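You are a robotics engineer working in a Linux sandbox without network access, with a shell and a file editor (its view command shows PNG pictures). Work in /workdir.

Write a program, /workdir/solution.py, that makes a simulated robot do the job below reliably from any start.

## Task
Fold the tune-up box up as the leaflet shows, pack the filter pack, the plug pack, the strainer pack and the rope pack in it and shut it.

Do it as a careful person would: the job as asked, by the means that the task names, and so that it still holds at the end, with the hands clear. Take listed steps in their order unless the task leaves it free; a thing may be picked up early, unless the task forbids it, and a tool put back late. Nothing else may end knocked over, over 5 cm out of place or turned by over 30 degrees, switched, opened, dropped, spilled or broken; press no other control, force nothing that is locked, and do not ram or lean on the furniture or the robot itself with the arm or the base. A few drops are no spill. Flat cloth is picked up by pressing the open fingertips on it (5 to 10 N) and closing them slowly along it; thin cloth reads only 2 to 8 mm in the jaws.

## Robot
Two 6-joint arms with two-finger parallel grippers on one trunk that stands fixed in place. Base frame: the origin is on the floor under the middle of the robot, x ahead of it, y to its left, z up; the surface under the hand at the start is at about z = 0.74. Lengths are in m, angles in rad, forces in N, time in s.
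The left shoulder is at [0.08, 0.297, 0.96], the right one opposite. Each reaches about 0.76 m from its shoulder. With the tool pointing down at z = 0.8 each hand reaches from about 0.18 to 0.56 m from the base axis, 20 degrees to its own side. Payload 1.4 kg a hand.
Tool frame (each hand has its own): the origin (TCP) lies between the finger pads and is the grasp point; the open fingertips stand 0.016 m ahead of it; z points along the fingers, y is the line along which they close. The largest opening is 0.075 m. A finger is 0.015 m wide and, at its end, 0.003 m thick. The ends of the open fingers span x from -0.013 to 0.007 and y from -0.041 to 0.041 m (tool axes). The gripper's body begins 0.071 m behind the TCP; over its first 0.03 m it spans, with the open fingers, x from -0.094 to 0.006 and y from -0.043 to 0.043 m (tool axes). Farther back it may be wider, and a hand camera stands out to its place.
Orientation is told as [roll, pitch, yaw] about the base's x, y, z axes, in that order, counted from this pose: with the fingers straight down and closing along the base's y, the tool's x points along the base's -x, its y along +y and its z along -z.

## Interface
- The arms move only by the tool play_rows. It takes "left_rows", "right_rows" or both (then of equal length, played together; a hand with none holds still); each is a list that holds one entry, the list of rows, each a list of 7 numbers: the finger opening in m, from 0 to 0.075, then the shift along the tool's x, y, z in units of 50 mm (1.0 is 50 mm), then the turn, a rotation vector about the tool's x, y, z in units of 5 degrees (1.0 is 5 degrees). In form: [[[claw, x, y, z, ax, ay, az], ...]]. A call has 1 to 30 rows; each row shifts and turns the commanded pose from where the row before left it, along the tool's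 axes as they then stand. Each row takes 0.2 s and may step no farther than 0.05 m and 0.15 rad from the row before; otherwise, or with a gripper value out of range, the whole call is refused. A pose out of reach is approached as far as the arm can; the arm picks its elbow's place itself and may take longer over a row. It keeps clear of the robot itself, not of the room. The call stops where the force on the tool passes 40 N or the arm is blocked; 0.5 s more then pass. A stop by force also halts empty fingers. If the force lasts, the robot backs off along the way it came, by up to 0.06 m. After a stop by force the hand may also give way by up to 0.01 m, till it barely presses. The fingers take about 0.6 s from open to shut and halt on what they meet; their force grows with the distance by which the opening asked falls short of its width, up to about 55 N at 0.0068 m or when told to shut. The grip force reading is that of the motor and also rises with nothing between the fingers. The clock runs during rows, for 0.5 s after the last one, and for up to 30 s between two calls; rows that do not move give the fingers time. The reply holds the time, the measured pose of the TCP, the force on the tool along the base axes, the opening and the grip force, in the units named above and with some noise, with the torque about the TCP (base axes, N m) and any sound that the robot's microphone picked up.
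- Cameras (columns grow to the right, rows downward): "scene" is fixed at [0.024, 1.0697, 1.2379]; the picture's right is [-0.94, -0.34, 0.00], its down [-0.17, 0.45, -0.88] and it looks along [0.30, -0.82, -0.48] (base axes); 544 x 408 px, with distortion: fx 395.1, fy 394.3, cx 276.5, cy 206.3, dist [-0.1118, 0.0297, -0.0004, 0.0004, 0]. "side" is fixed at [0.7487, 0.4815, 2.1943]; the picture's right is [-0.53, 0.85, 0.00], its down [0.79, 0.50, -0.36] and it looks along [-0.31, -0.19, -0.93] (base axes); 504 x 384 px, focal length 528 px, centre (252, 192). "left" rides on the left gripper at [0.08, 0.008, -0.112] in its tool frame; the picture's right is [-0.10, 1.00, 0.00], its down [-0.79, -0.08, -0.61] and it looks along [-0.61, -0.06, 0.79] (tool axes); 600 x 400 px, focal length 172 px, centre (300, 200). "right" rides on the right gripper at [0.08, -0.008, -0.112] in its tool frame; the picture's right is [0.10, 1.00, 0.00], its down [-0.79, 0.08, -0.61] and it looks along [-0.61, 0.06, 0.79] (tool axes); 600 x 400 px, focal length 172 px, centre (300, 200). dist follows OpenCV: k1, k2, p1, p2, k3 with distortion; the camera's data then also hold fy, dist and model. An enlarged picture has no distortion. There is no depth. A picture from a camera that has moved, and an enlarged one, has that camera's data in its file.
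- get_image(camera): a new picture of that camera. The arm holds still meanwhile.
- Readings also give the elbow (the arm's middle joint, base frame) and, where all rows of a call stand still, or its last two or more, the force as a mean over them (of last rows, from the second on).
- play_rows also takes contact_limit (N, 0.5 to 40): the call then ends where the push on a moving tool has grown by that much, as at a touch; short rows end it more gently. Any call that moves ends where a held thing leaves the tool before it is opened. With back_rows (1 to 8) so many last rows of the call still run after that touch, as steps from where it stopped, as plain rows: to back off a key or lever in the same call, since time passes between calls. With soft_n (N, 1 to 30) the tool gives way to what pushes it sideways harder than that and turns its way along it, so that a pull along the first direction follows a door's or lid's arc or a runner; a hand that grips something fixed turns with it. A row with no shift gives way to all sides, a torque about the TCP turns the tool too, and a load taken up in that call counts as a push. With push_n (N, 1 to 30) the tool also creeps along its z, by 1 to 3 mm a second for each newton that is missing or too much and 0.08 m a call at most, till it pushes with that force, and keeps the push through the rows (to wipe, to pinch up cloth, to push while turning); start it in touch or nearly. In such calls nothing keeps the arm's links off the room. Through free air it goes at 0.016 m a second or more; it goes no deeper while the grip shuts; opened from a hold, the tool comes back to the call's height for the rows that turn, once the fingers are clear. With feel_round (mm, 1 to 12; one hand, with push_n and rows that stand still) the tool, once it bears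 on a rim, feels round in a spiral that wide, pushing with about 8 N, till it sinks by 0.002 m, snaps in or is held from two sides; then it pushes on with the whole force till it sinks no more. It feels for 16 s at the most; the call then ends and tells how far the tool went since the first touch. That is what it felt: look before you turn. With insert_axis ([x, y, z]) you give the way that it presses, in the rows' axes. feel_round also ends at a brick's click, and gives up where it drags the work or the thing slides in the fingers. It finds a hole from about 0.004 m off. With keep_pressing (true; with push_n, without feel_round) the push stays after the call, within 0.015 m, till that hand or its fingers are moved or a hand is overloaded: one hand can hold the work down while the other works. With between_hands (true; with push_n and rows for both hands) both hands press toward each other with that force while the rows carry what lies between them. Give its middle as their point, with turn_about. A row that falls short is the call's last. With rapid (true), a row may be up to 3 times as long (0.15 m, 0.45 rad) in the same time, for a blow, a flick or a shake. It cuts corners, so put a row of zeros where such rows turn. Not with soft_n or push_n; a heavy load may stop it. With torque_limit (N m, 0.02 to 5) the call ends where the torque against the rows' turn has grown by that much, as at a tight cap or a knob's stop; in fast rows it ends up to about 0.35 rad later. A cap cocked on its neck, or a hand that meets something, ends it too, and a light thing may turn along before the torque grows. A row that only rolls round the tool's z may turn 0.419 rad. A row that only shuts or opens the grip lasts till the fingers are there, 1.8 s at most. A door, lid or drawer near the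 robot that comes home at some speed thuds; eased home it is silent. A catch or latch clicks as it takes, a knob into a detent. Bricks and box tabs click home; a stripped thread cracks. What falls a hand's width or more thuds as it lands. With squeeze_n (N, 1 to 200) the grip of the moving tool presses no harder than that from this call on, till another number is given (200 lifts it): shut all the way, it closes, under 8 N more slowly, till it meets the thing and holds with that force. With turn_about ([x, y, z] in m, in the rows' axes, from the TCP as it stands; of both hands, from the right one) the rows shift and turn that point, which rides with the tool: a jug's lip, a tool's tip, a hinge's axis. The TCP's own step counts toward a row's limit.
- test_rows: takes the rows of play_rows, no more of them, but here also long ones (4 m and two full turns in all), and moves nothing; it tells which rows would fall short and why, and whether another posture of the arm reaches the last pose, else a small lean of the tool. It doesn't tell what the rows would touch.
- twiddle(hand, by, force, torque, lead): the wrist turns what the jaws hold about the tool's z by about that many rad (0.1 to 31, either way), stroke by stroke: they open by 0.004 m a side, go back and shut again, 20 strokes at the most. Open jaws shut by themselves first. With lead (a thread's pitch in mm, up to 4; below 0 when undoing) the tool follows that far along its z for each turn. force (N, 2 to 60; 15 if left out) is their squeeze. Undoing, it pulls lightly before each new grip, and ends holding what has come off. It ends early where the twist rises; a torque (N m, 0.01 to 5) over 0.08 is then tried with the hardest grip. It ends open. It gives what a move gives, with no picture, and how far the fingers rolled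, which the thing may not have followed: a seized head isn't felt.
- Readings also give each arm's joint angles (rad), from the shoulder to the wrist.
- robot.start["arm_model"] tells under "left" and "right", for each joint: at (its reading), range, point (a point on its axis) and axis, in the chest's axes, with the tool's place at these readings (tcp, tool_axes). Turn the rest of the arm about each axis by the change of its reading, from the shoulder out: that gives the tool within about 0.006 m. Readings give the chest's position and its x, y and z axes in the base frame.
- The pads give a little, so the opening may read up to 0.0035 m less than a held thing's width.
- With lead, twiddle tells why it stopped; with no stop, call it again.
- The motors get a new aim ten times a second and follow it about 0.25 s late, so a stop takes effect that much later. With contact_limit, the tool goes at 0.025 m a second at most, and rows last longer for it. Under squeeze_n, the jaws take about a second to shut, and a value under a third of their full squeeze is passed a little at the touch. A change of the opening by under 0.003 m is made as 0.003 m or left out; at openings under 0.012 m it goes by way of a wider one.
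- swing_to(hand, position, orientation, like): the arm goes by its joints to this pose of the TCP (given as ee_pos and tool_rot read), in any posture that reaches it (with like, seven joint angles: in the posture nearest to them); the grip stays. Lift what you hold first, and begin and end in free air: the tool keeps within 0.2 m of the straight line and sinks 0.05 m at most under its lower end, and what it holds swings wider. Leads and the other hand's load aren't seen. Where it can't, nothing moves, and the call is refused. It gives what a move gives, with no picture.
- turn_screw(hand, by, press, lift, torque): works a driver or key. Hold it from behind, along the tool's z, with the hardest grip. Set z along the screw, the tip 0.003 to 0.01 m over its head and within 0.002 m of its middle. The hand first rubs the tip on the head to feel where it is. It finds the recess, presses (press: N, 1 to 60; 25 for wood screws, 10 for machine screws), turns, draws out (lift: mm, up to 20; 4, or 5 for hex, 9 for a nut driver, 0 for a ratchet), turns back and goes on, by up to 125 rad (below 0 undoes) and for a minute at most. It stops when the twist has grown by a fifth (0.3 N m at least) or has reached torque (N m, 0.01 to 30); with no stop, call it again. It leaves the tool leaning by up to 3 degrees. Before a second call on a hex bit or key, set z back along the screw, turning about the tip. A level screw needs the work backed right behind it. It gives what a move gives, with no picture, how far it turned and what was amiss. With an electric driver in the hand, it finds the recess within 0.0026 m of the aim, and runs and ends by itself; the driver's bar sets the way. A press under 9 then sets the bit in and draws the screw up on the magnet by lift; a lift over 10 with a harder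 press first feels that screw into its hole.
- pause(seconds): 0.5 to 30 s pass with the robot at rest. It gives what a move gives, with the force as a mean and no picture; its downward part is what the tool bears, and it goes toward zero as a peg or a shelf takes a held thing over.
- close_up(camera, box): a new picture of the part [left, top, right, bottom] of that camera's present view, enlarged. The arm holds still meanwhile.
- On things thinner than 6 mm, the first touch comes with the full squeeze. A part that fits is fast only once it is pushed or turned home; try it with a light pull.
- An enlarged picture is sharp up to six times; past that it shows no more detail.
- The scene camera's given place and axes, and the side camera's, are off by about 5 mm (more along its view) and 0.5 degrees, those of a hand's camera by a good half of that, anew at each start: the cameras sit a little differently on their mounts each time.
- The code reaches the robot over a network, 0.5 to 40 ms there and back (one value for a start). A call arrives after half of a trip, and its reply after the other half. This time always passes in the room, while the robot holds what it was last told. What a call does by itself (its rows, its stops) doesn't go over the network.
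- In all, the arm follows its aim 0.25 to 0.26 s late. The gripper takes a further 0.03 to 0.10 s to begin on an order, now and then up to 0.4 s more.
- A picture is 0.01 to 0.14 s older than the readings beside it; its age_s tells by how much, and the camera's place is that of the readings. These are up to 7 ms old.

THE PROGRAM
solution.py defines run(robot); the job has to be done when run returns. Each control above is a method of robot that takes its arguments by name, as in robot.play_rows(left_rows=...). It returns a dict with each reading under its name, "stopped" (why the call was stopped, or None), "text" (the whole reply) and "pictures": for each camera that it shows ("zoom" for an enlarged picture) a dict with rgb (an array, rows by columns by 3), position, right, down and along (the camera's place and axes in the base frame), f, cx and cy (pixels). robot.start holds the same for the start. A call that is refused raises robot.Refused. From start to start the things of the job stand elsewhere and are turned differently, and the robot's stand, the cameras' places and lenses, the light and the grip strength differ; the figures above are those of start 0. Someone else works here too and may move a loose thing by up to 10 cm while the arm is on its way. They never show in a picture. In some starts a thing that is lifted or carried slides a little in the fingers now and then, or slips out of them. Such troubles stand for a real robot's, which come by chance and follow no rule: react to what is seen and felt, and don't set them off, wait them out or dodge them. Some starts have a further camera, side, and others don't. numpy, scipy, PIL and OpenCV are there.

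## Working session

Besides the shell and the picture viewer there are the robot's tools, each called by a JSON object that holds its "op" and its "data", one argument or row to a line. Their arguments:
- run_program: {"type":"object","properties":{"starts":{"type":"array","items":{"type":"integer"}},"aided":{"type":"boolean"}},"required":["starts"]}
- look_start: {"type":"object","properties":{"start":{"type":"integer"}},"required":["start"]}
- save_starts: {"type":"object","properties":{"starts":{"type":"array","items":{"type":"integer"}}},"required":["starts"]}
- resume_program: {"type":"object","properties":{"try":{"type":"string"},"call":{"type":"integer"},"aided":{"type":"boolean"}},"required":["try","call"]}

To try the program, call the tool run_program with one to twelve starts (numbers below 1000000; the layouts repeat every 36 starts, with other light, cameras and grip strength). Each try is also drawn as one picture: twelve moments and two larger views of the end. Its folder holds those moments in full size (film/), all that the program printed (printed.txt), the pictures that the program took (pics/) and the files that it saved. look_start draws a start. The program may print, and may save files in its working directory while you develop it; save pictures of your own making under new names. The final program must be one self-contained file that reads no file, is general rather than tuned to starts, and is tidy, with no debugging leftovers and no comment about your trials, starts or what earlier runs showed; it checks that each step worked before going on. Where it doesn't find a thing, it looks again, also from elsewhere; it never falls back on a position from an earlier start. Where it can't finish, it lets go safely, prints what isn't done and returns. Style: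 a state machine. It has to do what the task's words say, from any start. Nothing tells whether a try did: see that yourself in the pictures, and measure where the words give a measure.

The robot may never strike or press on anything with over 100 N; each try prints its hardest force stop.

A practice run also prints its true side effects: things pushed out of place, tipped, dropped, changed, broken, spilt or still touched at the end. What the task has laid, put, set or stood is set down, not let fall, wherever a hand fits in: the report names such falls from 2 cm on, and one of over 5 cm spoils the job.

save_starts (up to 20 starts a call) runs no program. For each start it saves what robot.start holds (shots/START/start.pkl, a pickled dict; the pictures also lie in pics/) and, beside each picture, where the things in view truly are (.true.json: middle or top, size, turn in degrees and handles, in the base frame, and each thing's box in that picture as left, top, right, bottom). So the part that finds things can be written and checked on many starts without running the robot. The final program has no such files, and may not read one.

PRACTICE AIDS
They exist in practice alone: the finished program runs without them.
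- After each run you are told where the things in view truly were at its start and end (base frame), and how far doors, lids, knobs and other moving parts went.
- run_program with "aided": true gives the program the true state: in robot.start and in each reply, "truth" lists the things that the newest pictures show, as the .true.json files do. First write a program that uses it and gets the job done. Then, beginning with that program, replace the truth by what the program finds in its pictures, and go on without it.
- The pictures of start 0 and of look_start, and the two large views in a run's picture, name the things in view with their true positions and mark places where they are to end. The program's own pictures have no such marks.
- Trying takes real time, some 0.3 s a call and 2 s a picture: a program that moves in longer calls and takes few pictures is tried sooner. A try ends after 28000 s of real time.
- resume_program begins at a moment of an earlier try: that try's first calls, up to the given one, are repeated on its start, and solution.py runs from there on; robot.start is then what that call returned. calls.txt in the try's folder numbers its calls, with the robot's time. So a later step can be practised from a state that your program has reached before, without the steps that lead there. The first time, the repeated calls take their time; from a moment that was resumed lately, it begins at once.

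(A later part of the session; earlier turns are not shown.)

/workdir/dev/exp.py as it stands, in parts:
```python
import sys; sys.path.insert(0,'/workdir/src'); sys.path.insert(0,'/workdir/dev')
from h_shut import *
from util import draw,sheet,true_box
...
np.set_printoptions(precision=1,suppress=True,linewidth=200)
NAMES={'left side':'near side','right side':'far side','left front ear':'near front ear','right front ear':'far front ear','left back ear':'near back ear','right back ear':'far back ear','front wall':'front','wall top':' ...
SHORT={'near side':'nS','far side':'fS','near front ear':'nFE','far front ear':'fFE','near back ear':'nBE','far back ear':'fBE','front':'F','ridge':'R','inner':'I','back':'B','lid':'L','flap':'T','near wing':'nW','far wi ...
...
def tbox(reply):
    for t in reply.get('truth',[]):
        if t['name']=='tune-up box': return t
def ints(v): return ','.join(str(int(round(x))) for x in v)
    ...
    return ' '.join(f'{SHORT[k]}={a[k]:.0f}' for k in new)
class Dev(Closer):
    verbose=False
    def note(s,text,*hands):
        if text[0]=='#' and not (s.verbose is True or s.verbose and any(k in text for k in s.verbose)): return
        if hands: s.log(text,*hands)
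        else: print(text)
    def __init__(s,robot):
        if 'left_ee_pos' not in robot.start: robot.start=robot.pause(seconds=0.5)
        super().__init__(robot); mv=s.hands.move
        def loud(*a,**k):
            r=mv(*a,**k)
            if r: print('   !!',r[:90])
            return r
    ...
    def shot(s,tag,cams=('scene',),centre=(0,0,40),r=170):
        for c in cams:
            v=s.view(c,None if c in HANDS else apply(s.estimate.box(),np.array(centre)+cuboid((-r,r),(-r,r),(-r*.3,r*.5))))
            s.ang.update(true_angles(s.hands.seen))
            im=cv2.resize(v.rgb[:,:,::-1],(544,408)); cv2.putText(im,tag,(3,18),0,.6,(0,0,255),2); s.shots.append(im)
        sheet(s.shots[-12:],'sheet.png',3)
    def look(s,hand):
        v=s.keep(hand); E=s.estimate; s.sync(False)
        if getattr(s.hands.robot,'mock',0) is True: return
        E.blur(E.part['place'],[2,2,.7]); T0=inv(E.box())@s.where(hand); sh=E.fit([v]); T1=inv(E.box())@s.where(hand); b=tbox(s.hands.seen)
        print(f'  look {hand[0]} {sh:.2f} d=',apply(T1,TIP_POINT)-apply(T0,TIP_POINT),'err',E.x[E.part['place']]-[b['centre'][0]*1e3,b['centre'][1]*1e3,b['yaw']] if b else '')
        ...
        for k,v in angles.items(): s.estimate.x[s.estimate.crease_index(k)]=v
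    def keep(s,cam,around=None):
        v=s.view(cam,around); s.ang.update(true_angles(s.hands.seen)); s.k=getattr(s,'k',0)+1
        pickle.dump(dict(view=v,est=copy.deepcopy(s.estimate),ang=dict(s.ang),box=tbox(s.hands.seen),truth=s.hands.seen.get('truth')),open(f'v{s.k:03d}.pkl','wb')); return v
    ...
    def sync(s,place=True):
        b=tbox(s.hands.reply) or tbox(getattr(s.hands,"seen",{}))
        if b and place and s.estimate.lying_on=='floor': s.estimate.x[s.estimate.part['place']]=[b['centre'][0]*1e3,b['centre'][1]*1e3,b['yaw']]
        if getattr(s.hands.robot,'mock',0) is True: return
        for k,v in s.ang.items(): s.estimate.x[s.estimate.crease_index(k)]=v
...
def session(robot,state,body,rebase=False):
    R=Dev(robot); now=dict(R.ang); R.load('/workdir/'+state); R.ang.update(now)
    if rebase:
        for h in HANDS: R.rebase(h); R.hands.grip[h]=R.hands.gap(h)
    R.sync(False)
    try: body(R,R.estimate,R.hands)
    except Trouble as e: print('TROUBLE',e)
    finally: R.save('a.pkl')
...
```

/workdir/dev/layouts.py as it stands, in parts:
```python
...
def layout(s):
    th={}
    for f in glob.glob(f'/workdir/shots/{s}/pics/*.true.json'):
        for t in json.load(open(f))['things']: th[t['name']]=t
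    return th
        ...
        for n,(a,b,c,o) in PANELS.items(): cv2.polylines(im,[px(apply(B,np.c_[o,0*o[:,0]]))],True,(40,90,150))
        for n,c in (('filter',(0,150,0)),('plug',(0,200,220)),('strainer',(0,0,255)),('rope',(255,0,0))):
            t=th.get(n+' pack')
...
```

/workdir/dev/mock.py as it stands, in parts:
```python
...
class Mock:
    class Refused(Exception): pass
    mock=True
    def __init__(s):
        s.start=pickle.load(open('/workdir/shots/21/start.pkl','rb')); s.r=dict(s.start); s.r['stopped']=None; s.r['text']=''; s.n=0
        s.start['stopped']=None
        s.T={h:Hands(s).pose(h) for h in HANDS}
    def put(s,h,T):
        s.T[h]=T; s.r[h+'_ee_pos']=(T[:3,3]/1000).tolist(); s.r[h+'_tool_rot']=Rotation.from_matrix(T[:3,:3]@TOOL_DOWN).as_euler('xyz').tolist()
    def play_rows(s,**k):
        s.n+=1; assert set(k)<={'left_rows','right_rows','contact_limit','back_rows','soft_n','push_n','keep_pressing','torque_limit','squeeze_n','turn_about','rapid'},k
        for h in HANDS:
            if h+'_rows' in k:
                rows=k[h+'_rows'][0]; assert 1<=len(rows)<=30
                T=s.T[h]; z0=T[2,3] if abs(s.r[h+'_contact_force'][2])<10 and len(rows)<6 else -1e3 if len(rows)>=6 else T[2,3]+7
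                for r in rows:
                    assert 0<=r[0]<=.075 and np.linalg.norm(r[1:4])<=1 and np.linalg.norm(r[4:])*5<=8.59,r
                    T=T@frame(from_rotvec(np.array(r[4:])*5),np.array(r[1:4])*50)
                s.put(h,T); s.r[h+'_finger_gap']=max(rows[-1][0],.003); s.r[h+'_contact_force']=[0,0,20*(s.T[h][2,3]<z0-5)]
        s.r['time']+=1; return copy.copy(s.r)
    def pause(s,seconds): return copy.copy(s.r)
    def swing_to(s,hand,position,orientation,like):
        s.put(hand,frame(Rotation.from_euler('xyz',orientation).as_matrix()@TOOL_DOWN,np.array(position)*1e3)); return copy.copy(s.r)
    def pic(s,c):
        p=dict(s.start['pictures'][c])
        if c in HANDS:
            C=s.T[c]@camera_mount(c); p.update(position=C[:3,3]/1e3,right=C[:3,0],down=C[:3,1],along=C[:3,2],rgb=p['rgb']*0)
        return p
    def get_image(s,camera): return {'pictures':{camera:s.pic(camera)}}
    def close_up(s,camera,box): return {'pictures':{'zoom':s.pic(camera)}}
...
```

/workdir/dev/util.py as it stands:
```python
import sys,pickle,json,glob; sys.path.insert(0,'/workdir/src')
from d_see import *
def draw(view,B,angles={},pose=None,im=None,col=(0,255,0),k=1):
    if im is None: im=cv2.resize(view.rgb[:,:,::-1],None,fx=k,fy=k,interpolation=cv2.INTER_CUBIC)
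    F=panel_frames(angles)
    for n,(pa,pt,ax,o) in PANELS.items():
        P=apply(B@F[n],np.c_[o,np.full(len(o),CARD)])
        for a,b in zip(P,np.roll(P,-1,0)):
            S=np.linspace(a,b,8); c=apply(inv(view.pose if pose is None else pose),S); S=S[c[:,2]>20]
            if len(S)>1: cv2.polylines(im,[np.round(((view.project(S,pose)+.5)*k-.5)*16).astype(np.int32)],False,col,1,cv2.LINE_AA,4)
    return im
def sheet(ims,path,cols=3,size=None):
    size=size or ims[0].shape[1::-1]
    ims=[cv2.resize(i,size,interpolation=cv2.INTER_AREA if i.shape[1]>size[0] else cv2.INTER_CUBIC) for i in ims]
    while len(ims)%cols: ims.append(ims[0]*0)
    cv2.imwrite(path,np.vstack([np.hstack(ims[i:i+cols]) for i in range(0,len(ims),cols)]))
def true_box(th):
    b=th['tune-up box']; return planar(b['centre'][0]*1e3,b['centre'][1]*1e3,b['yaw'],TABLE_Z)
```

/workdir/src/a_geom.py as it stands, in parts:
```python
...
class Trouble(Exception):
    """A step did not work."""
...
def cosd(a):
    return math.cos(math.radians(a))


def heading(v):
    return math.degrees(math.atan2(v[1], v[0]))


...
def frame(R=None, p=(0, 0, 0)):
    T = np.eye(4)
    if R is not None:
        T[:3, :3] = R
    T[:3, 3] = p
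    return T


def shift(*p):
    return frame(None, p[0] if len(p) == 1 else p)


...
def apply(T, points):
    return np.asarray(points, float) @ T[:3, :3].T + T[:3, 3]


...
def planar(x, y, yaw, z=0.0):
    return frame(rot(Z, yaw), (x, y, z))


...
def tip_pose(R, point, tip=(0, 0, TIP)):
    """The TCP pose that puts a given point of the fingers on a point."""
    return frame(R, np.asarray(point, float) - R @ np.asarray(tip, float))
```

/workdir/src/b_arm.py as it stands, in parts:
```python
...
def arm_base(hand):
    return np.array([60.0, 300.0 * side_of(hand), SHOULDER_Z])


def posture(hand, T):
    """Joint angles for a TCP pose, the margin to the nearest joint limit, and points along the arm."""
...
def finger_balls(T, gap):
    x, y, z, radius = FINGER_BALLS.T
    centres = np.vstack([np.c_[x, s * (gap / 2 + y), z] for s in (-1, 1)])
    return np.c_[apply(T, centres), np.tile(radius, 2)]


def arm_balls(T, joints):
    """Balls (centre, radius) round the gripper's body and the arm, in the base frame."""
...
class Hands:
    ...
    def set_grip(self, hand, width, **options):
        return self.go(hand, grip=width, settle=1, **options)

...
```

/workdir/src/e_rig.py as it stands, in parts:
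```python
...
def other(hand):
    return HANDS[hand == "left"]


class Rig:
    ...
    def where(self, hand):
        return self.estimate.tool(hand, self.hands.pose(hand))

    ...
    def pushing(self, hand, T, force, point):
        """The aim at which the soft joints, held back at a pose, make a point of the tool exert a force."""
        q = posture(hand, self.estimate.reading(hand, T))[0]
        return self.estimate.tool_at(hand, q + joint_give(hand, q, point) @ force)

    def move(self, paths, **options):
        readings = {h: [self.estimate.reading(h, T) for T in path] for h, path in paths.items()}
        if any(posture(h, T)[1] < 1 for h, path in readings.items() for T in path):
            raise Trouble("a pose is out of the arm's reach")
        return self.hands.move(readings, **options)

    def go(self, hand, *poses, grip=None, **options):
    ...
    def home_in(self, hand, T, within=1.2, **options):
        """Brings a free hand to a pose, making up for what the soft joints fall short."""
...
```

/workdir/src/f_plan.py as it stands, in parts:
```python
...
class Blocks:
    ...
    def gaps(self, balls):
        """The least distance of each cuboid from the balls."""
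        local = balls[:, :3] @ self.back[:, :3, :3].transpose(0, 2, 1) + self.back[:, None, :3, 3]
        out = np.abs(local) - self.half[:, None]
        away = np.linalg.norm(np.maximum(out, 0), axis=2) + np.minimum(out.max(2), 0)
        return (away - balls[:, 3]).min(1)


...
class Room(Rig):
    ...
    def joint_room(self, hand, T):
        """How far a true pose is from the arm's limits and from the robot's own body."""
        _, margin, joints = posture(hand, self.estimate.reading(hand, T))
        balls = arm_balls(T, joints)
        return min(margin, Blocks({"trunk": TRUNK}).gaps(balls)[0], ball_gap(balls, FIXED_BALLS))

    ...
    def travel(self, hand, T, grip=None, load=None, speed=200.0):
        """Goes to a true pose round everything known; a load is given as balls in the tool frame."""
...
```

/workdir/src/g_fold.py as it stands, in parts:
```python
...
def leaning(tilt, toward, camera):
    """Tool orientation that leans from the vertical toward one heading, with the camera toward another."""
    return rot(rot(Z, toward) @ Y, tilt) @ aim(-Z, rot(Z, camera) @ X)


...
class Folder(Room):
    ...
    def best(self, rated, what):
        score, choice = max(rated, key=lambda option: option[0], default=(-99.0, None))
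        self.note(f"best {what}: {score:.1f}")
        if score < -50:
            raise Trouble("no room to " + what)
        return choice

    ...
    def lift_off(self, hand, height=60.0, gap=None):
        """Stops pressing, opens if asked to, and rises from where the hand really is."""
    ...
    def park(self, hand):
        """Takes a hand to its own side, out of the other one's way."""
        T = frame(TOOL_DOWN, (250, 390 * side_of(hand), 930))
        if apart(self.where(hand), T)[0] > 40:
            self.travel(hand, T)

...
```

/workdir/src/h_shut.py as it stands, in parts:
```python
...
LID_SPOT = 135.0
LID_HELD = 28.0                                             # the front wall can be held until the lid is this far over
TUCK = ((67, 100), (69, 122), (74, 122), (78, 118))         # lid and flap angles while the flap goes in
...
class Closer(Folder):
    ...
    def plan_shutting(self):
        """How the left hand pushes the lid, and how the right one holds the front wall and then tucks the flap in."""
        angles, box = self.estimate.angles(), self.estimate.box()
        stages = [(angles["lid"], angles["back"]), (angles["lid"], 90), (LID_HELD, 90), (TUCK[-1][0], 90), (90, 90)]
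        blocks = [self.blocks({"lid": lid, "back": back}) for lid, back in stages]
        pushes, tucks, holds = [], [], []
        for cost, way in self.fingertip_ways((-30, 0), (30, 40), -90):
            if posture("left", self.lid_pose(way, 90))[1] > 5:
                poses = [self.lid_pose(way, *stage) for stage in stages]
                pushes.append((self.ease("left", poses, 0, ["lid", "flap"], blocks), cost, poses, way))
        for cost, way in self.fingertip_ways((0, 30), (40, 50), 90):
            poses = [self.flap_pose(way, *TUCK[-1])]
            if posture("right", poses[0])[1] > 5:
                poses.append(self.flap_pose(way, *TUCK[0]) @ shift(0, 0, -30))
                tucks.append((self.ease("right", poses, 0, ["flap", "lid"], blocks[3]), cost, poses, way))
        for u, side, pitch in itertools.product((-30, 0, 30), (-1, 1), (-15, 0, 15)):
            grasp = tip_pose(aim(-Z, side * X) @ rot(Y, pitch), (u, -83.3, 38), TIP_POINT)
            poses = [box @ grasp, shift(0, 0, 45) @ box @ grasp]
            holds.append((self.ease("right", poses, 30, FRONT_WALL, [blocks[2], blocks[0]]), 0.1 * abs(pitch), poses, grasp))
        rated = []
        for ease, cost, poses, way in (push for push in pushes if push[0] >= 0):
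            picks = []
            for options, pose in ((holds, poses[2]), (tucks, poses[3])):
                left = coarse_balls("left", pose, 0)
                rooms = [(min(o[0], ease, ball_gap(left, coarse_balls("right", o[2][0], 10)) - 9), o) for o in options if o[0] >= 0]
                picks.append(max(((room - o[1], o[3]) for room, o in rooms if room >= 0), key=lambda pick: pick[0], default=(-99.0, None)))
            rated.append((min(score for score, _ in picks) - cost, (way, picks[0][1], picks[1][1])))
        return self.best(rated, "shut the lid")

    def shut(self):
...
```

View /workdir/runs/068_start21/film.png

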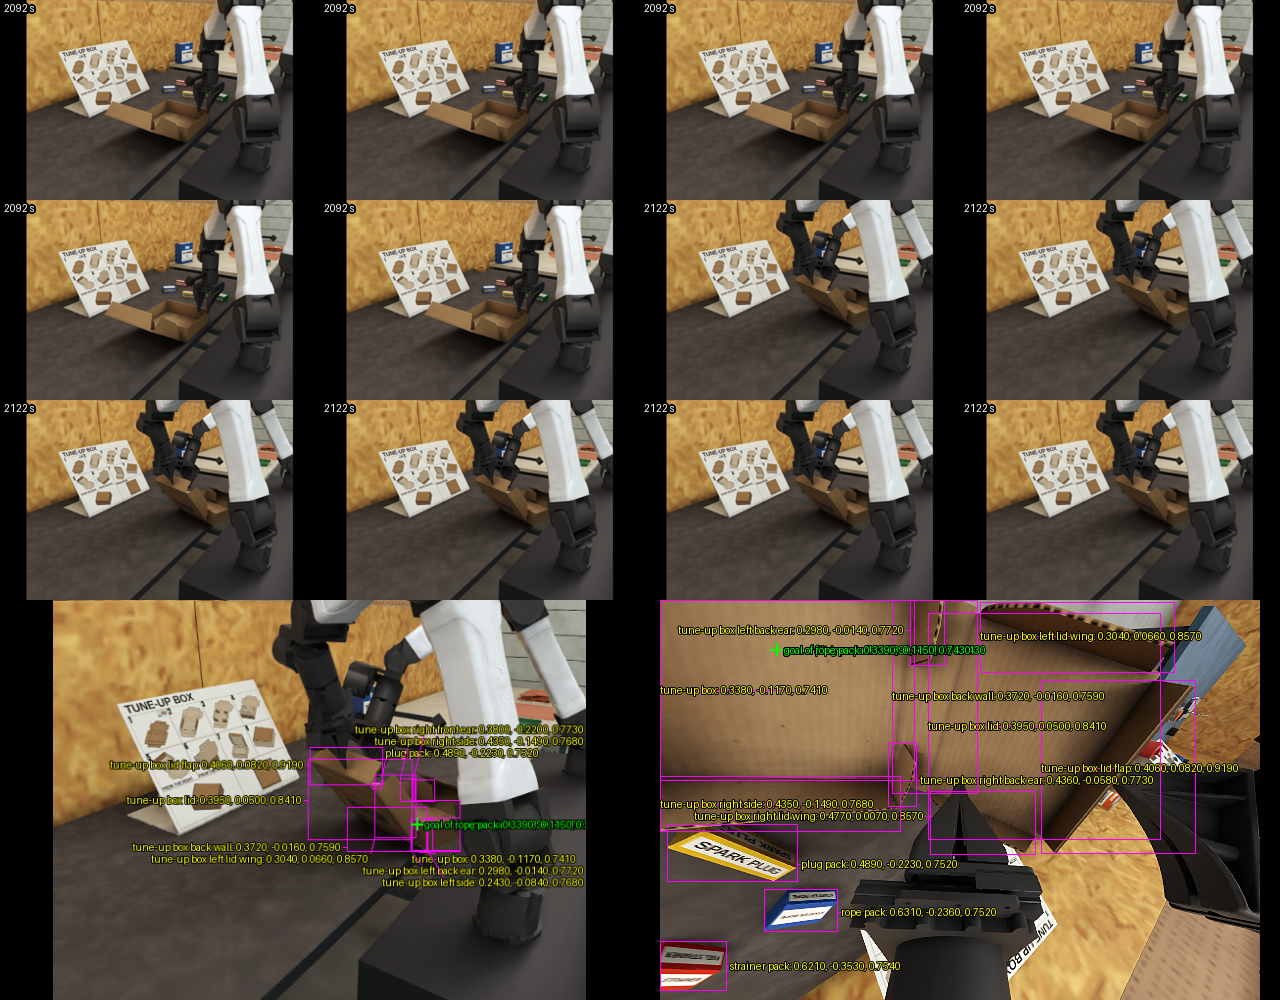

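```bash
cd /workdir; python3 - <<'E'
p='src/e_rig.py'; s=open(p).read()
s=s.replace('''        return self.hands.move(readings, **options)
''','''        stopped = self.hands.move(readings, **options)
        if stopped and "left the tool" not in stopped and "contact_limit" not in options:
            raise Trouble("the arm was stopped: " + stopped)
        return stopped
''')
open(p,'w').write(s)
p='dev/exp.py'; s=open(p).read()
s=s.replace("if r: print('   !!',r[:90])","if r: print('   !!',r[:90],[l[:250] for l in s.hands.reply['text'].split('\\n') if 'out of reach' in l])")
s=s.replace("from h_shut import *","from i_pack import *").replace("class Dev(Closer)","class Dev(Packer)")
s=s.replace("    def keep(s,cam",'''    def truth_packs(s,reply):
        for t in reply.get('truth',[]):
            if t['name'].endswith(' pack'): s.put(t['name'][:-5],planar(t['centre'][0]*1e3,t['centre'][1]*1e3,t['yaw'],t['centre'][2]*1e3))
    def see_pack(s,hand,name):
        s.keep(hand); s.truth_packs(s.hands.seen)
    def see_held(s,hand,name,grasp):
        s.keep(hand); return grasp
    def keep(s,cam''')
open(p,'w').write(s)
p='src/h_shut.py'; s=open(p).read()
s=s.replace("LID_HELD = 28.0","LID_HELD = 18.0").replace("10)) - 9), o)","10)) - 22), o)")
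open(p,'w').write(s)
E
cat > src/i_pack.py <<'E'
from h_shut import *


# ---------------------------------------------------------------- packing

PACK_SIZES = {"rope": (66, 50, 24), "plug": (88, 25, 25), "filter": (100, 52, 26), "strainer": (70, 30, 28)}
SEATS = {"rope": (49, 39, 0), "plug": (-40, 38, 0), "filter": (-32, -32, 0), "strainer": (56, -33, 90)}
PACK_SQUEEZE = 12.0
CARRY_HEIGHT = 68.0


def half_size(name):
    return np.array(PACK_SIZES[name]) / 2


def pack_balls(name):
    """Balls that fill a pack, in its own frame."""
    half = half_size(name)
    radius = half.min()
    along, across = (np.linspace(radius - h, h - radius, math.ceil(h / radius)) for h in half[:2])
    return np.array([(a, b, 0, radius + 1) for a in along for b in across])


class Packer(Closer):
    def put(self, name, pose):
        self.things[name] = (pose, half_size(name))

    def seats(self, name):
        u, v, yaw = SEATS[name]
        return [self.estimate.box() @ planar(u, v, yaw + turn, CARD + half_size(name)[2]) for turn in (0, 180)]

    def plan_carry(self, name, goals, hands):
        """Picks a hand, a grasp (the tool in the pack's frame), an opening and one of the goals."""
        pose, half = self.things[name]
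        blocks, rated = self.blocks(), []
        for hand, side, pitch in itertools.product(hands, (-1, 1), range(-36, 61, 12)):
            grasp = tip_pose(aim(-Z, side * X) @ rot(Y, pitch), (0, 0, 17 - half[2]), (-3, 0, 6))
            poses = [pose @ grasp, shift(0, 0, CARRY_HEIGHT) @ pose @ grasp]
            gap = min(OPEN, 2 * half[1] + 26)
            ease = self.ease(hand, poses, gap, [name], blocks, 4)
            for goal in goals if ease >= 0 else ():
                there = [goal @ grasp, shift(0, 0, CARRY_HEIGHT) @ goal @ grasp]
                room = self.ease(hand, there, 2 * half[1] + 6, [name, "table", "floor"], blocks, 8)
                rated.append((ease + room - 0.05 * abs(pitch), (hand, grasp, gap, goal)))
        return self.best(rated, f"carry the {name} pack")

    def pick(self, hand, name, grasp, gap):
        self.travel(hand, shift(0, 0, 55) @ self.things[name][0] @ grasp, grip=gap)
        self.see_pack(hand, name)
        T = self.things[name][0] @ grasp
        self.home_in(hand, shift(0, 0, 32) @ T, within=2)
        if self.go(hand, T, settle=1, contact_limit=15):
            raise Trouble(f"the fingers met something beside the {name} pack")
        self.hands.set_grip(hand, 0, squeeze_n=PACK_SQUEEZE)
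        self.note("took " + name, hand)
        if abs(self.hands.gap(hand) - PACK_SIZES[name][1]) > 6:
            raise Trouble(f"the fingers missed the {name} pack")
        return inv(self.things.pop(name)[0]) @ self.where(hand)

    def carry(self, name, goals, hands=("right",)):
        hand, grasp, gap, goal = self.plan_carry(name, goals, hands)
        self.park(other(hand))
        box = self.estimate.box()
        grasp = self.pick(hand, name, grasp, gap)
        self.go(hand, shift(0, 0, CARRY_HEIGHT) @ self.where(hand), speed=100)
        load = pack_balls(name)
        load[:, :3] = apply(inv(grasp), load[:, :3])
        self.travel(hand, shift(0, 0, CARRY_HEIGHT) @ goal @ grasp, load=load, speed=120)
        self.look(hand)
        grasp = self.see_held(hand, name, grasp)
        goal = self.estimate.box() @ inv(box) @ goal
        self.home_in(hand, shift(0, 0, 58) @ goal @ grasp, within=2)
        self.home_in(hand, shift(0, 0, 32) @ goal @ grasp, within=1.5)
        self.note("over", hand)
        self.go(hand, shift(0, 0, -2) @ goal @ grasp, settle=1, contact_limit=12)
        self.note("down", hand)
        self.go(hand, grip=PACK_SIZES[name][1] + 7, settle=1, squeeze_n=200)
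        self.put(name, goal)
        self.go(hand, shift(0, 0, 70) @ self.where(hand), speed=80)
        self.note("left", hand)
E
cat > solution.py <<'E'
import sys; sys.path.insert(0,'/workdir/dev')
from exp import *
def run(robot): session(robot,'dev/a65.pkl',go,True)
def go(R,E,H):
    R.watch=('back','lid','flap','near wing','far wing')
    R.sync()
    for n,p in dict(filter=(372,-276,173,753),plug=(489,-223,16,752.5),strainer=(621,-353,8,754),rope=(631,-236,-141,752)).items(): R.put(n,planar(*p))
    for n in SEATS:
        R.carry(n,R.seats(n))
        for t in H.reply.get('truth',[]):
            if t['name'].endswith(' pack') and t['centre'][1]>-.1:
                b=tbox(H.reply); print('   ',t['name'],ints(apply(inv(planar(b['centre'][0]*1e3,b['centre'][1]*1e3,b['yaw'])),np.array(t['centre'])*1e3)),t['yaw'],t['tilt'])
    R.park('right'); R.shot('packed',('scene','side'))
E
time python3 dev/mock.py
```

```text
best carry the rope pack: -96.2
TROUBLE no room to carry the rope pack
calls 0
real	0m1.291s
user	0m0.585s
sys	0m0.137s
```

```bash
cd /workdir; cat > dev/feas3.py <<'E'
import sys; sys.path.insert(0,'/workdir/dev')
from layouts import *
bad=0
for s in range(36):
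    th=layout(s); row=[]
    for n in PACK_SIZES:
        t=th.get(n+' pack')
        if not t: row.append(n+' unseen'); continue
        P=planar(t['centre'][0]*1e3,t['centre'][1]*1e3,t['yaw'],t['centre'][2]*1e3); half=half_size(n)
        best={}
        for roll in (0,10,20,30,40):
          for hand,side,pitch,sg in itertools.product(HANDS,(-1,1),range(-36,61,12),(-1,1)):
            g=tip_pose(rot(X,sg*roll)@aim(-Z,side*X)@rot(Y,pitch),(0,0,17-half[2]),(-3,0,6))
            m=min(posture(hand,shift(0,0,h)@P@g)[1] for h in (0,60))
            if m>5: best.setdefault(roll,[]).append((abs(pitch),hand[0],pitch))
          if best: break
        r=min(best) if best else None
        if r!=0 or min(best[0])[0]>12: row.append(f"{n}({ints(P[:2,3])},{t['yaw']:.0f}) roll {r} {min(best[r])[1:] if best else ''}")
        bad+=r!=0
    if row: print(s,'; '.join(row))
print(bad)
E
python3 dev/feas3.py
```

```text
0 rope(626,-37,-42) roll 20 ('r', 12)
1 plug(622,-106,-93) roll 10 ('r', 24)
2 rope(612,-254,-96) roll 10 ('r', 0)
3 rope(670,-192,-39) roll 10 ('r', -36); strainer(611,101,136) roll 0 ('l', -36)
5 rope(728,-18,1) roll None ; plug(592,-51,-124) roll 0 ('r', -36)
7 rope(552,-13,-172) roll 0 ('r', -24)
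8 plug(590,-83,9) roll 0 ('r', -24)
9 rope(634,-110,-145) roll 0 ('r', -36)
10 plug(618,-109,-122) roll 0 ('r', -36)
12 plug(611,-142,5) roll 0 ('r', -24); strainer(599,-54,-161) roll 0 ('r', -36)
13 plug(634,-219,-56) roll 0 ('r', 36); filter(673,27,166) roll 40 ('r', -36)
14 plug(603,-213,54) roll 0 ('r', -24); strainer(558,-91,44) roll 0 ('r', -24)
15 plug(613,-230,46) roll 0 ('r', -24)
18 plug(740,-175,-126) roll 40 ('r', -36)
19 rope(674,-97,-164) roll None 
20 rope(611,-221,128) roll 0 ('r', 24)
21 rope(631,-236,-141) roll 0 ('r', -36); strainer(621,-353,8) roll 0 ('r', -24)
24 rope(636,-144,87) roll 20 ('r', 0)
25 rope(667,-174,46) roll 10 ('r', -36); plug(590,-75,-139) roll 0 ('r', -24)
27 strainer(619,-57,110) roll 30 ('r', 0)
29 plug(691,-250,6) roll 0 ('r', -36); strainer(632,-181,-81) roll 20 ('r', 0)
31 rope(581,-80,-53) roll 10 ('r', 0)
32 plug(695,-119,-175) roll 40 ('r', -36); strainer(561,-57,178) roll 0 ('r', -24)
33 strainer(712,-195,53) roll 20 ('r', -36)
34 rope(602,-60,71) roll 0 ('r', -36)
15
```

```bash
cd /workdir; python3 - <<'E'
p='src/i_pack.py'; s=open(p).read()
s=s.replace("range(-36, 61, 12)","range(-48, 37, 12)")
s+='''
    def is_free(self, name, pose, margin):
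        """Whether a pack could lie there, on the table and clear of everything else."""
        balls = pack_balls(name)
        balls[:, :3] = apply(pose, balls[:, :3])
        blocks = self.blocks()
        return self.on_table(balls, 15) and all(gap > margin for n, gap in zip(blocks.names, blocks.gaps(balls)) if n != name)

    def parking_places(self, name):
        places = [planar(x, y, yaw, TABLE_Z + half_size(name)[2]) for y in range(-440, -270, 40) for x in range(280, 530, 40)
                  for yaw in (0, 180)]
        return [pose for pose in places if self.is_free(name, pose, 35)]

    def fetch(self, name):
        """Presses the closed fingertips on a pack that is too far off to be gripped, and slides it nearer."""
        pose, half = self.things[name]
        top, blocks, rated = apply(pose, half * Z), self.blocks(), []
        for hand in HANDS:
            outward = heading(top - arm_base(hand))
            pulls = [(length * (rot(Z, outward + aside) @ -X), length * cosd(aside)) for aside in range(-60, 61, 20) for length in (70, 110, 150)]
            pulls = [(pull, gain) for pull, gain in pulls if all(self.is_free(name, shift(s * pull) @ pose, 5 + 20 * s) for s in (0.25, 0.5, 0.75, 1))]
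            for tilt, camera in itertools.product((30, 40, 50, 58, 65), (-100, -75, -50, 0, 50, 75, 100)):
                T = tip_pose(leaning(tilt, outward + 180, outward + 180 + camera), top, TIP_POINT)
                ease = self.ease(hand, [T, shift(0, 0, 40) @ T], 0, [name], blocks, 12)
                rated += [(min(ease, self.ease(hand, [shift(s * pull) @ T for s in (0.5, 1)], 0, [name], blocks)) + 0.1 * gain
                           - 0.1 * tilt - 15 * (hand == "left"), (hand, T, pull)) for pull, gain in pulls if ease >= 0]
        hand, T, pull = self.best(rated, f"reach the {name} pack")
        self.park(other(hand))
        self.travel(hand, shift(0, 0, 40) @ T, grip=0)
        self.see_pack(hand, name)
        T = shift(self.things[name][0][:3, 3] - pose[:3, 3]) @ T
        self.home_in(hand, shift(0, 0, HOVER) @ T, within=2)
        self.note(f"hover {T[:3, 2]} {pull}", hand)
        aims = [self.pushing(hand, shift(s * pull) @ T, -6 * Z, TIP_POINT) for s in np.linspace(0, 1, 5)]
        self.go(hand, aims[0], speed=25, settle=1)
        self.note("pressed", hand)
        self.go(hand, *aims[1:], speed=50, settle=1)
        self.note("pulled", hand)
        self.lift_off(hand)
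        self.put(name, shift(pull) @ self.things[name][0])
'''
open(p,'w').write(s)
p='dev/exp.py'; s=open(p).read()
s=s.replace("    def keep(s,cam","    def on_table(s,b,m): return b[:,0].min()>290+m\n    def keep(s,cam",1)
open(p,'w').write(s)
E
python3 - <<'E'
import sys; sys.path.insert(0,'/workdir/dev')
from exp import *
print(leaning(40,0,180)[:,2],leaning(40,180,180)[:,2])
E
```

```text
[-0.6  0.  -0.8] [ 0.6 -0.  -0.8]
```

```bash
cd /workdir; cat > solution.py <<'E'
import sys; sys.path.insert(0,'/workdir/dev')
from exp import *
def run(robot): session(robot,'dev/a65.pkl',go,True)
def show(R,name):
    for t in R.hands.reply.get('truth',[]):
        if t['name']==name+' pack':
            b=tbox(R.hands.reply); print('   ',name,ints(np.array(t['centre'])*1e3),b and ints(apply(inv(planar(b['centre'][0]*1e3,b['centre'][1]*1e3,b['yaw'])),np.array(t['centre'])*1e3)),t['yaw'],t['tilt'])
    R.truth_packs(R.hands.reply)
def go(R,E,H):
    R.watch=('back','lid','flap','near wing','far wing')
    R.sync()
    for n,p in dict(filter=(372,-276,173,753),plug=(489,-223,16,752.5),strainer=(621,-353,8,754),rope=(631,-236,-141,752)).items(): R.put(n,planar(*p))
    for n in ('plug','filter','rope','strainer'):
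        try: R.plan_carry(n,R.seats(n),('right',))
        except Trouble: R.fetch(n); show(R,n)
        R.carry(n,R.seats(n)); show(R,n)
    R.park('right'); R.shot('packed',('scene','side'))
E
time python3 dev/mock.py
```

```text
best carry the plug pack: 11.4
best carry the plug pack: 11.4
5s took plug  | r 88,-293,6 F=0,0,20 g=3.0/0N
TROUBLE the fingers missed the plug pack
calls 5
real	0m1.482s
user	0m1.028s
sys	0m0.117s
```

```bash
cd /workdir; python3 - <<'E'
p='dev/mock.py'; s=open(p).read()
s=s.replace("max(rows[-1][0],.003);","max(rows[-1][0],s.width if s.sq==12 else .003);").replace("        s.n+=1; assert","        s.sq=k.get('squeeze_n',s.sq); s.n+=1; assert").replace("    mock=True\n","    mock=True; width=.003; sq=200\n")
open(p,'w').write(s)
p='dev/exp.py'; s=open(p).read()
s=s.replace("        s.keep(hand); s.truth_packs(s.hands.seen)","        s.keep(hand); s.truth_packs(s.hands.seen)\n        if getattr(s.hands.robot,'mock',0) is True: s.hands.robot.width=PACK_SIZES[name][1]/1e3")
open(p,'w').write(s)
E
time python3 dev/mock.py
```

```text
best carry the plug pack: 11.4
best carry the plug pack: 11.4
5s took plug  | r 88,-293,6 F=0,0,0 g=25.0/0N
9s over  | r -42,38,41 F=0,0,0 g=25.0/0N
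10s down  | r -42,38,7 F=0,0,0 g=25.0/0N
12s left  | r -42,38,77 F=0,0,0 g=32.0/0N
best carry the filter pack: 7.2
best carry the filter pack: 7.2
16s took filter  | r -32,-345,7 F=0,0,0 g=52.0/0N
20s over  | r -36,-32,42 F=0,0,0 g=52.0/0N
21s down  | r -36,-32,8 F=0,0,0 g=52.0/0N
23s left  | r -36,-32,78 F=0,0,0 g=59.0/0N
best carry the rope pack: -96.2
best reach the rope pack: 24.0
25s hover [ 0.5  0.1 -0.9] [-149.1  -16.7    0. ]  | r 231,-307,30 F=0,0,0 g=3.0/0N
26s pressed  | r 215,-310,10 F=0,0,20 g=3.0/0N
27s pulled  | r 67,-326,13 F=0,0,0 g=3.0/0N
best carry the rope pack: -95.0
TROUBLE no room to carry the rope pack
calls 29
real	0m4.125s
user	0m3.698s
sys	0m0.095s
```

```bash
cd /workdir; sed -i 's/"rope": (49, 39, 0)/"rope": (49, 35, 0)/; s/"strainer": (56, -33, 90)/"strainer": (56, -32, 90)/' src/i_pack.py; time python3 dev/mock.py | tail -18
```

```text
5s took plug  | r 88,-293,6 F=0,0,0 g=25.0/0N
9s over  | r -42,38,41 F=0,0,0 g=25.0/0N
10s down  | r -42,38,7 F=0,0,0 g=25.0/0N
12s left  | r -42,38,77 F=0,0,0 g=32.0/0N
best carry the filter pack: 7.2
best carry the filter pack: 7.2
16s took filter  | r -32,-345,7 F=0,0,0 g=52.0/0N
20s over  | r -36,-32,42 F=0,0,0 g=52.0/0N
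21s down  | r -36,-32,8 F=0,0,0 g=52.0/0N
23s left  | r -36,-32,78 F=0,0,0 g=59.0/0N
best carry the rope pack: -96.2
best reach the rope pack: 24.0
25s hover [ 0.5  0.1 -0.9] [-149.1  -16.7    0. ]  | r 231,-307,30 F=0,0,0 g=3.0/0N
26s pressed  | r 215,-310,10 F=0,0,20 g=3.0/0N
27s pulled  | r 67,-326,13 F=0,0,0 g=3.0/0N
best carry the rope pack: -95.0
TROUBLE no room to carry the rope pack
calls 29
real	0m4.405s
user	0m3.681s
sys	0m0.185s
```

```bash
cd /workdir; cat >> dev/exp.py <<'E'
def worst(R,hand,T,gap,b,touched):
    body,fingers=arm_balls(T,posture(hand,T)[2]),finger_balls(T,gap)
    g=[(x,'b:'+n) for x,n in zip(b.gaps(body),b.names)]+[(x,'f:'+n) for x,n in zip(b.gaps(fingers),b.names) if n not in touched]+[((body[:,2]-body[:,3]).min()-740,'table')]
    x,n=min(g); return round(R.joint_room(hand,T)),round(x),n
E
cat > /tmp/t.py <<'E'
import sys; sys.path.insert(0,'/workdir/dev')
from exp import *
from mock import Mock
m=Mock(); R=Dev(m); R.load('/workdir/dev/a65.pkl'); R.sync(False); E=R.estimate
E.x[E.part['place']]=(398,67,0)
for n in SEATS: R.put(n,R.seats(n)[0])
b=R.blocks()
for n in SEATS:
  print(n)
  for side,pitch in itertools.product((-1,1),(-36,-24,-12,0,12,24)):
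    half=half_size(n); g=tip_pose(aim(-Z,side*X)@rot(Y,pitch),(0,0,17-half[2]),(-3,0,6))
    if R.joint_room('right',R.seats(n)[0]@g)>-20: print('  ',side,pitch,[worst(R,'right',shift(0,0,h)@R.seats(n)[0]@g,2*half[1]+6,b,[n,'floor']) for h in (0,68)])
E
python3 /tmp/t.py
```

```text
rope
   -1 -36 [(54, -7, 'b:near side'), (44, 30, 'f:far back ear')]
   -1 -24 [(18, -2, 'f:strainer'), (5, 30, 'f:far back ear')]
   1 0 [(-15, -2, 'f:strainer'), (-34, 32, 'f:far back ear')]
   1 12 [(-13, -2, 'f:strainer'), (-13, 32, 'f:far back ear')]
   1 24 [(-11, -2, 'f:strainer'), (-11, 32, 'f:far back ear')]
plug
   -1 -36 [(29, 12, 'f:near back ear'), (18, 36, 'f:near back ear')]
   -1 -24 [(32, 14, 'f:near back ear'), (32, 37, 'f:near back ear')]
   -1 -12 [(36, 16, 'f:near back ear'), (23, 37, 'f:near back ear')]
   -1 0 [(-5, 17, 'f:near back ear'), (-55, 38, 'f:near back ear')]
   1 -12 [(-11, 16, 'f:near side'), (-11, 38, 'f:near back ear')]
   1 0 [(-7, 4, 'f:near side'), (-7, 38, 'f:near back ear')]
   1 12 [(-3, -6, 'f:near side'), (-3, 38, 'f:near back ear')]
   1 24 [(-1, -10, 'f:near side'), (-1, 39, 'f:near back ear')]
filter
   -1 -36 [(35, -1, 'f:inner'), (26, 24, 'f:inner')]
   -1 -24 [(40, 2, 'f:inner'), (40, 25, 'f:inner')]
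   -1 -12 [(52, 3, 'f:inner'), (40, 26, 'f:ridge')]
   -1 0 [(36, 3, 'f:inner'), (24, 27, 'f:ridge')]
   -1 12 [(10, -3, 'f:inner'), (-5, 27, 'f:ridge')]
   1 -12 [(-17, 3, 'f:inner'), (-17, 26, 'f:ridge')]
   1 0 [(-12, 3, 'f:inner'), (-12, 27, 'f:ridge')]
   1 12 [(-9, -7, 'f:near side'), (-9, 27, 'f:ridge')]
   1 24 [(-7, -9, 'f:near side'), (-7, 27, 'f:ridge')]
strainer
   -1 -36 [(59, 4, 'f:far side'), (59, 28, 'f:far side')]
   -1 -24 [(56, 6, 'f:far side'), (45, 29, 'f:far side')]
   -1 -12 [(27, 8, 'f:far side'), (14, 29, 'f:far side')]
   1 -12 [(-10, 8, 'f:far side'), (-22, 29, 'f:far side')]
   1 0 [(-6, -3, 'f:inner'), (-6, 31, 'f:far side')]
   1 12 [(-3, -8, 'f:ridge'), (-3, 31, 'f:far side')]
   1 24 [(-1, -10, 'f:inner'), (-1, 31, 'f:far side')]
```

```bash
cd /workdir; sed -i "s/    for n in ('plug','filter','rope','strainer'):/    R.drag('left','near side',planar(395,25,0,TABLE_Z))\n    for n in ('plug','filter','rope','strainer'):/" solution.py; time python3 dev/mock.py | tail -22
```

```text
16s over  | r -44,38,42 F=0,0,0 g=25.0/0N
17s down  | r -44,38,8 F=0,0,0 g=25.0/0N
19s left  | r -44,38,78 F=0,0,0 g=32.0/0N
best carry the filter pack: 7.2
best carry the filter pack: 7.2
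23s took filter  | r -27,-301,7 F=0,0,0 g=52.0/0N
27s over  | r -36,-32,42 F=0,0,0 g=52.0/0N
28s down  | r -36,-32,8 F=0,0,0 g=52.0/0N
30s left  | r -36,-32,78 F=0,0,0 g=59.0/0N
best carry the rope pack: 10.8
best carry the rope pack: 10.8
34s took rope  | r 236,-261,6 F=0,0,0 g=50.0/0N
38s over  | r 49,35,41 F=0,0,0 g=50.0/0N
39s down  | r 49,35,7 F=0,0,0 g=50.0/0N
41s left  | r 49,35,77 F=0,0,0 g=57.0/0N
best carry the strainer pack: 8.9
best carry the strainer pack: 8.9
45s took strainer  | r 226,-378,6 F=0,0,0 g=30.0/0N
49s over  | r 56,-32,41 F=0,0,0 g=30.0/0N
50s down  | r 56,-32,7 F=0,0,0 g=30.0/0N
52s left  | r 56,-32,77 F=0,0,0 g=37.0/0N
calls 53
real	0m3.766s
user	0m3.068s
sys	0m0.178s
```

```bash
cd /workdir; python3 - <<'E'
s=open('solution.py').read()
s=s.replace("""        try: R.plan_carry(n,R.seats(n),('right',))
        except Trouble: R.fetch(n); show(R,n)
""","""        if n=='rope': R.fetch(n); show(R,n)
        if n=='strainer':
            T=tip_pose(leaning(45,180,250),apply(R.things[n][0],half_size(n)*Z),TIP_POINT); R.travel('right',shift(0,0,40)@T,grip=0); R.home_in('right',shift(0,0,6)@T)
            R.go('right',*[R.pushing('right',shift(0,y,0)@T,-6*Z,TIP_POINT) for y in (0,0,20,40,60)],speed=40,settle=1); R.log('side','right'); R.lift_off('right'); show(R,n)
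""")
open('solution.py','w').write(s)
E
python3 dev/mock.py | tail -3
```

```text
61s down  | r 56,-32,7 F=0,0,0 g=30.0/0N
63s left  | r 56,-32,77 F=0,0,0 g=37.0/0N
calls 64
```

{"op": "resume_program", "data": {
  "try": "065_start21",
  "call": 1146,
  "aided": true
}}

```text
start 21: the program ran to its end; ended at 2254 s after 99 calls; force stops 0; side effects: none; picture: runs/069_start21/film.png
truly, at the start (base frame, m): tune-up box middle [0.462, 0.039, 0.741], turned -1.0 degrees; filter pack middle [0.372, -0.276, 0.753], turned 173.0 degrees; tune-up box inside top [0.462, 0.041, 0.743], turned -1.0 degrees; plug pack middle [0.489, -0.223, 0.752], turned 16.0 degrees; strainer pack middle [0.621, -0.353, 0.754], turned 8.0 degrees; rope pack middle [0.631, -0.236, 0.752], turned -141.0 degrees; tune-up box left side middle [0.339, 0.042, 0.741], turned to 0.0 degrees (shut 90.0, open 0.0); tune-up box left front ear middle [0.337, -0.071, 0.741], turned to -0.0 degrees (shut 90.0, open 0.0); tune-up box left back ear middle [0.341, 0.154, 0.741], turned to 0.0 degrees (shut 90.0, open 0.0); tune-up box front wall middle [0.46, -0.074, 0.741], turned to -0.0 degrees (shut 90.0, open 0.0); tune-up box back wall middle [0.464, 0.153, 0.741], turned to -0.0 degrees (shut 90.0, open 0.0); tune-up box wall top middle [0.459, -0.104, 0.741], turned to -0.0 degrees (shut 90.0, open 0.0); tune-up box left lid wing middle [0.354, 0.266, 0.741], turned to 0.0 degrees (shut 90.0, open 0.0); tune-up box inner wall middle [0.459, -0.133, 0.741], turned to -0.0 degrees (shut 90.0, open 0.0); tune-up box lid middle [0.466, 0.261, 0.741], turned to 0.0 degrees (shut 90.0, open 0.0); tune-up box right side middle [0.585, 0.037, 0.741], turned to 0.0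 degrees (shut 90.0, open 0.0)
truly, at the end (base frame, m): tune-up box middle [0.396, 0.027, 0.741], turned 0.0 degrees; filter pack middle [0.36, -0.006, 0.756], turned -180.0 degrees; tune-up box inside top [0.396, 0.029, 0.743], turned 0.0 degrees; plug pack middle [0.35, 0.066, 0.755], turned 0.0 degrees; strainer pack middle [0.451, -0.006, 0.758], turned 89.0 degrees; rope pack middle [0.441, 0.063, 0.755], turned -180.0 degrees; tune-up box lid flap middle [0.396, 0.277, 0.885], turned to 89.1 degrees (shut 90.0, open 0.0); tune-up box left lid wing middle [0.305, 0.214, 0.838], turned to 92.6 degrees (shut 90.0, open 0.0); tune-up box lid middle [0.396, 0.223, 0.82], turned to -0.7 degrees (shut 90.0, open 0.0); tune-up box right lid wing middle [0.487, 0.214, 0.838], turned to 91.5 degrees (shut 90.0, open 0.0); tune-up box left back ear middle [0.329, 0.112, 0.768], turned to 86.7 degrees (shut 90.0, open 0.0); tune-up box back wall middle [0.396, 0.135, 0.757], turned to 35.9 degrees (shut 90.0, open 0.0); tune-up box left front ear middle [0.328, -0.056, 0.768], turned to 89.6 degrees (shut 90.0, open 0.0); tune-up box wall top middle [0.395, -0.056, 0.795], turned to 80.3 degrees (shut 90.0, open 0.0); tune-up box front wall middle [0.395, -0.06, 0.768], turned to 89.6 degrees (shut 90.0, open 0.0); tune-up box inner wall middle [0.396, -0.053, 0.77], turned to 98.9 degrees (shut 90.0, open 0.0)
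truly, parts that move: tune-up box left side turns from 90 (shut) to 0 (open) degrees: 0 at the start, 0 to 90.5 on the way, 90.4 at the end; tune-up box left front ear turns from 90 (shut) to 0 (open) degrees: -0 at the start, -0 to 89.6 on the way, 89.6 at the end; tune-up box left back ear turns from 90 (shut) to 0 (open) degrees: 0 at the start, 0 to 86.7 on the way, 86.7 at the end; tune-up box front wall turns from 90 (shut) to 0 (open) degrees: -0 at the start, -0 to 89.6 on the way, 89.6 at the end; tune-up box back wall turns from 90 (shut) to 0 (open) degrees: -0 at the start, -0 to 36.1 on the way, 35.9 at the end; tune-up box wall top turns from 90 (shut) to 0 (open) degrees: -0 at the start, -0 to 80.3 on the way, 80.3 at the end; tune-up box left lid wing turns from 90 (shut) to 0 (open) degrees: 0 at the start, 0 to 92.6 on the way, 92.6 at the end; tune-up box inner wall turns from 90 (shut) to 0 (open) degrees: -0 at the start, -0 to 98.9 on the way, 98.9 at the end
best take hold of the blank: 15.0
  look l 0.96 d= [ 1.1  1.8 -1.5] err [-0.7 -2.4 -0.5]
2097s gripped F=90 R=80 I=99 B=36 nS=90 nFE=90 nBE=87 nW=93 fS=89 fBE=84 box=398,69,0 | l -97,-40,27 F=1,0,0 g=2.4/27N
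2099s dragged  box=396,28,0 | l -97,-82,28 F=1,0,2 g=2.4/27N
2102s after  box=396,27,0
best carry the plug pack: 12.0
2117s took plug T=89 fW=92 box=396,27,0 | r 91,-249,5 F=3,2,0 g=24.5/14N
  look r 0.77 d= [9.2 1.5 3.3] err [-9.  -2.6 -0. ]
2127s over  box=396,27,0 | r -44,39,40 F=-3,-5,-1 g=24.5/14N
2129s down  box=396,27,0 | r -45,38,11 F=-2,-4,6 g=24.5/14N
2132s left  box=396,27,0 | r -45,38,76 F=-1,0,-1 g=32.5/0N
    plug 350,66,755 -46,39,755 0.0 0
best carry the filter pack: 7.2
2142s took filter  box=396,27,0 | r -18,-301,6 F=-1,0,0 g=50.8/11N
  look r 0.71 d= [-1.3  1.2  1.6] err [-8.2 -3.3  0.1]
2152s over  box=396,27,0 | r -36,-33,41 F=1,0,0 g=50.8/11N
2154s down  box=396,27,0 | r -36,-33,9 F=-1,-1,4 g=50.8/11N
2156s left  box=396,27,0 | r -37,-34,77 F=2,2,-2 g=58.8/0N
    filter 360,-6,756 -36,-33,756 -180.0 0
best reach the rope pack: 24.0
2166s hover [ 0.5  0.1 -0.9] [-149.1  -16.7    0. ]  box=396,27,0 | r 244,-260,31 F=0,0,-2 g=0.0/41N
2168s pressed  box=396,27,0 | r 239,-261,23 F=-5,-2,9 g=0.0/40N
2172s pulled  box=396,27,0 | r 99,-276,28 F=3,0,4 g=0.0/41N
    rope 487,-247,752 91,-274,752 -141.0 0
best carry the rope pack: 10.8
2187s took rope  box=396,27,0 | r 99,-270,5 F=1,-1,1 g=49.3/7N
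  look r 0.66 d= [-4.  -2.2 -0.5] err [-5.5 -1.7 -0.1]
2200s over  box=396,27,0 | r 49,35,39 F=-1,1,0 g=49.3/8N
2202s down  box=396,27,0 | r 49,35,6 F=-3,-3,4 g=49.3/8N
2205s left  box=396,27,0 | r 49,34,71 F=-1,-1,-1 g=57.0/0N
    rope 441,63,755 45,36,755 -180.0 0
2219s side  box=396,27,0 | r 208,-322,7 F=-4,0,4 g=0.0/40N
    strainer 624,-356,754 228,-383,754 8.0 0
best carry the strainer pack: 8.9
2233s took strainer  box=396,27,0 | r 233,-382,6 F=-1,0,0 g=27.3/9N
  look r 0.92 d= [-4.9 -2.2  0.5] err [-2.2 -0.3 -0.1]
2245s over  box=396,27,0 | r 55,-33,40 F=-5,-3,0 g=27.3/9N
2247s down  box=396,27,0 | r 55,-34,10 F=0,0,5 g=27.3/9N
2250s left  box=396,27,0 | r 55,-35,75 F=1,-1,-2 g=37.4/0N
    strainer 451,-6,758 55,-33,758 89.0 90
```

```bash
cd /workdir; cp runs/069_start21/a.pkl dev/a69.pkl; tail -1 runs/069_start21/calls.txt; cat > solution.py <<'E'
import sys; sys.path.insert(0,'/workdir/dev')
from exp import *
def run(robot): session(robot,'dev/a69.pkl',go,True)
def go(R,E,H):
    R.watch=('back','lid','flap','near wing','far wing')
    R.shut()
E
python3 dev/mock.py | head -4
```

```text
1245 2254.2 s close_up
best shut the lid: 10.0
left [-0.  -0.5 -0.9] cam [-0.9  0.4 -0.2] u -30; right [ 0.   0.6 -0.8] cam [-1.  0. -0.] u 0
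3s gripped  | r 30,-83,38 F=0,0,20 g=3.0/0N
5s held   | l -30,50,185 F=0,0,0 g=3.0/0N
```

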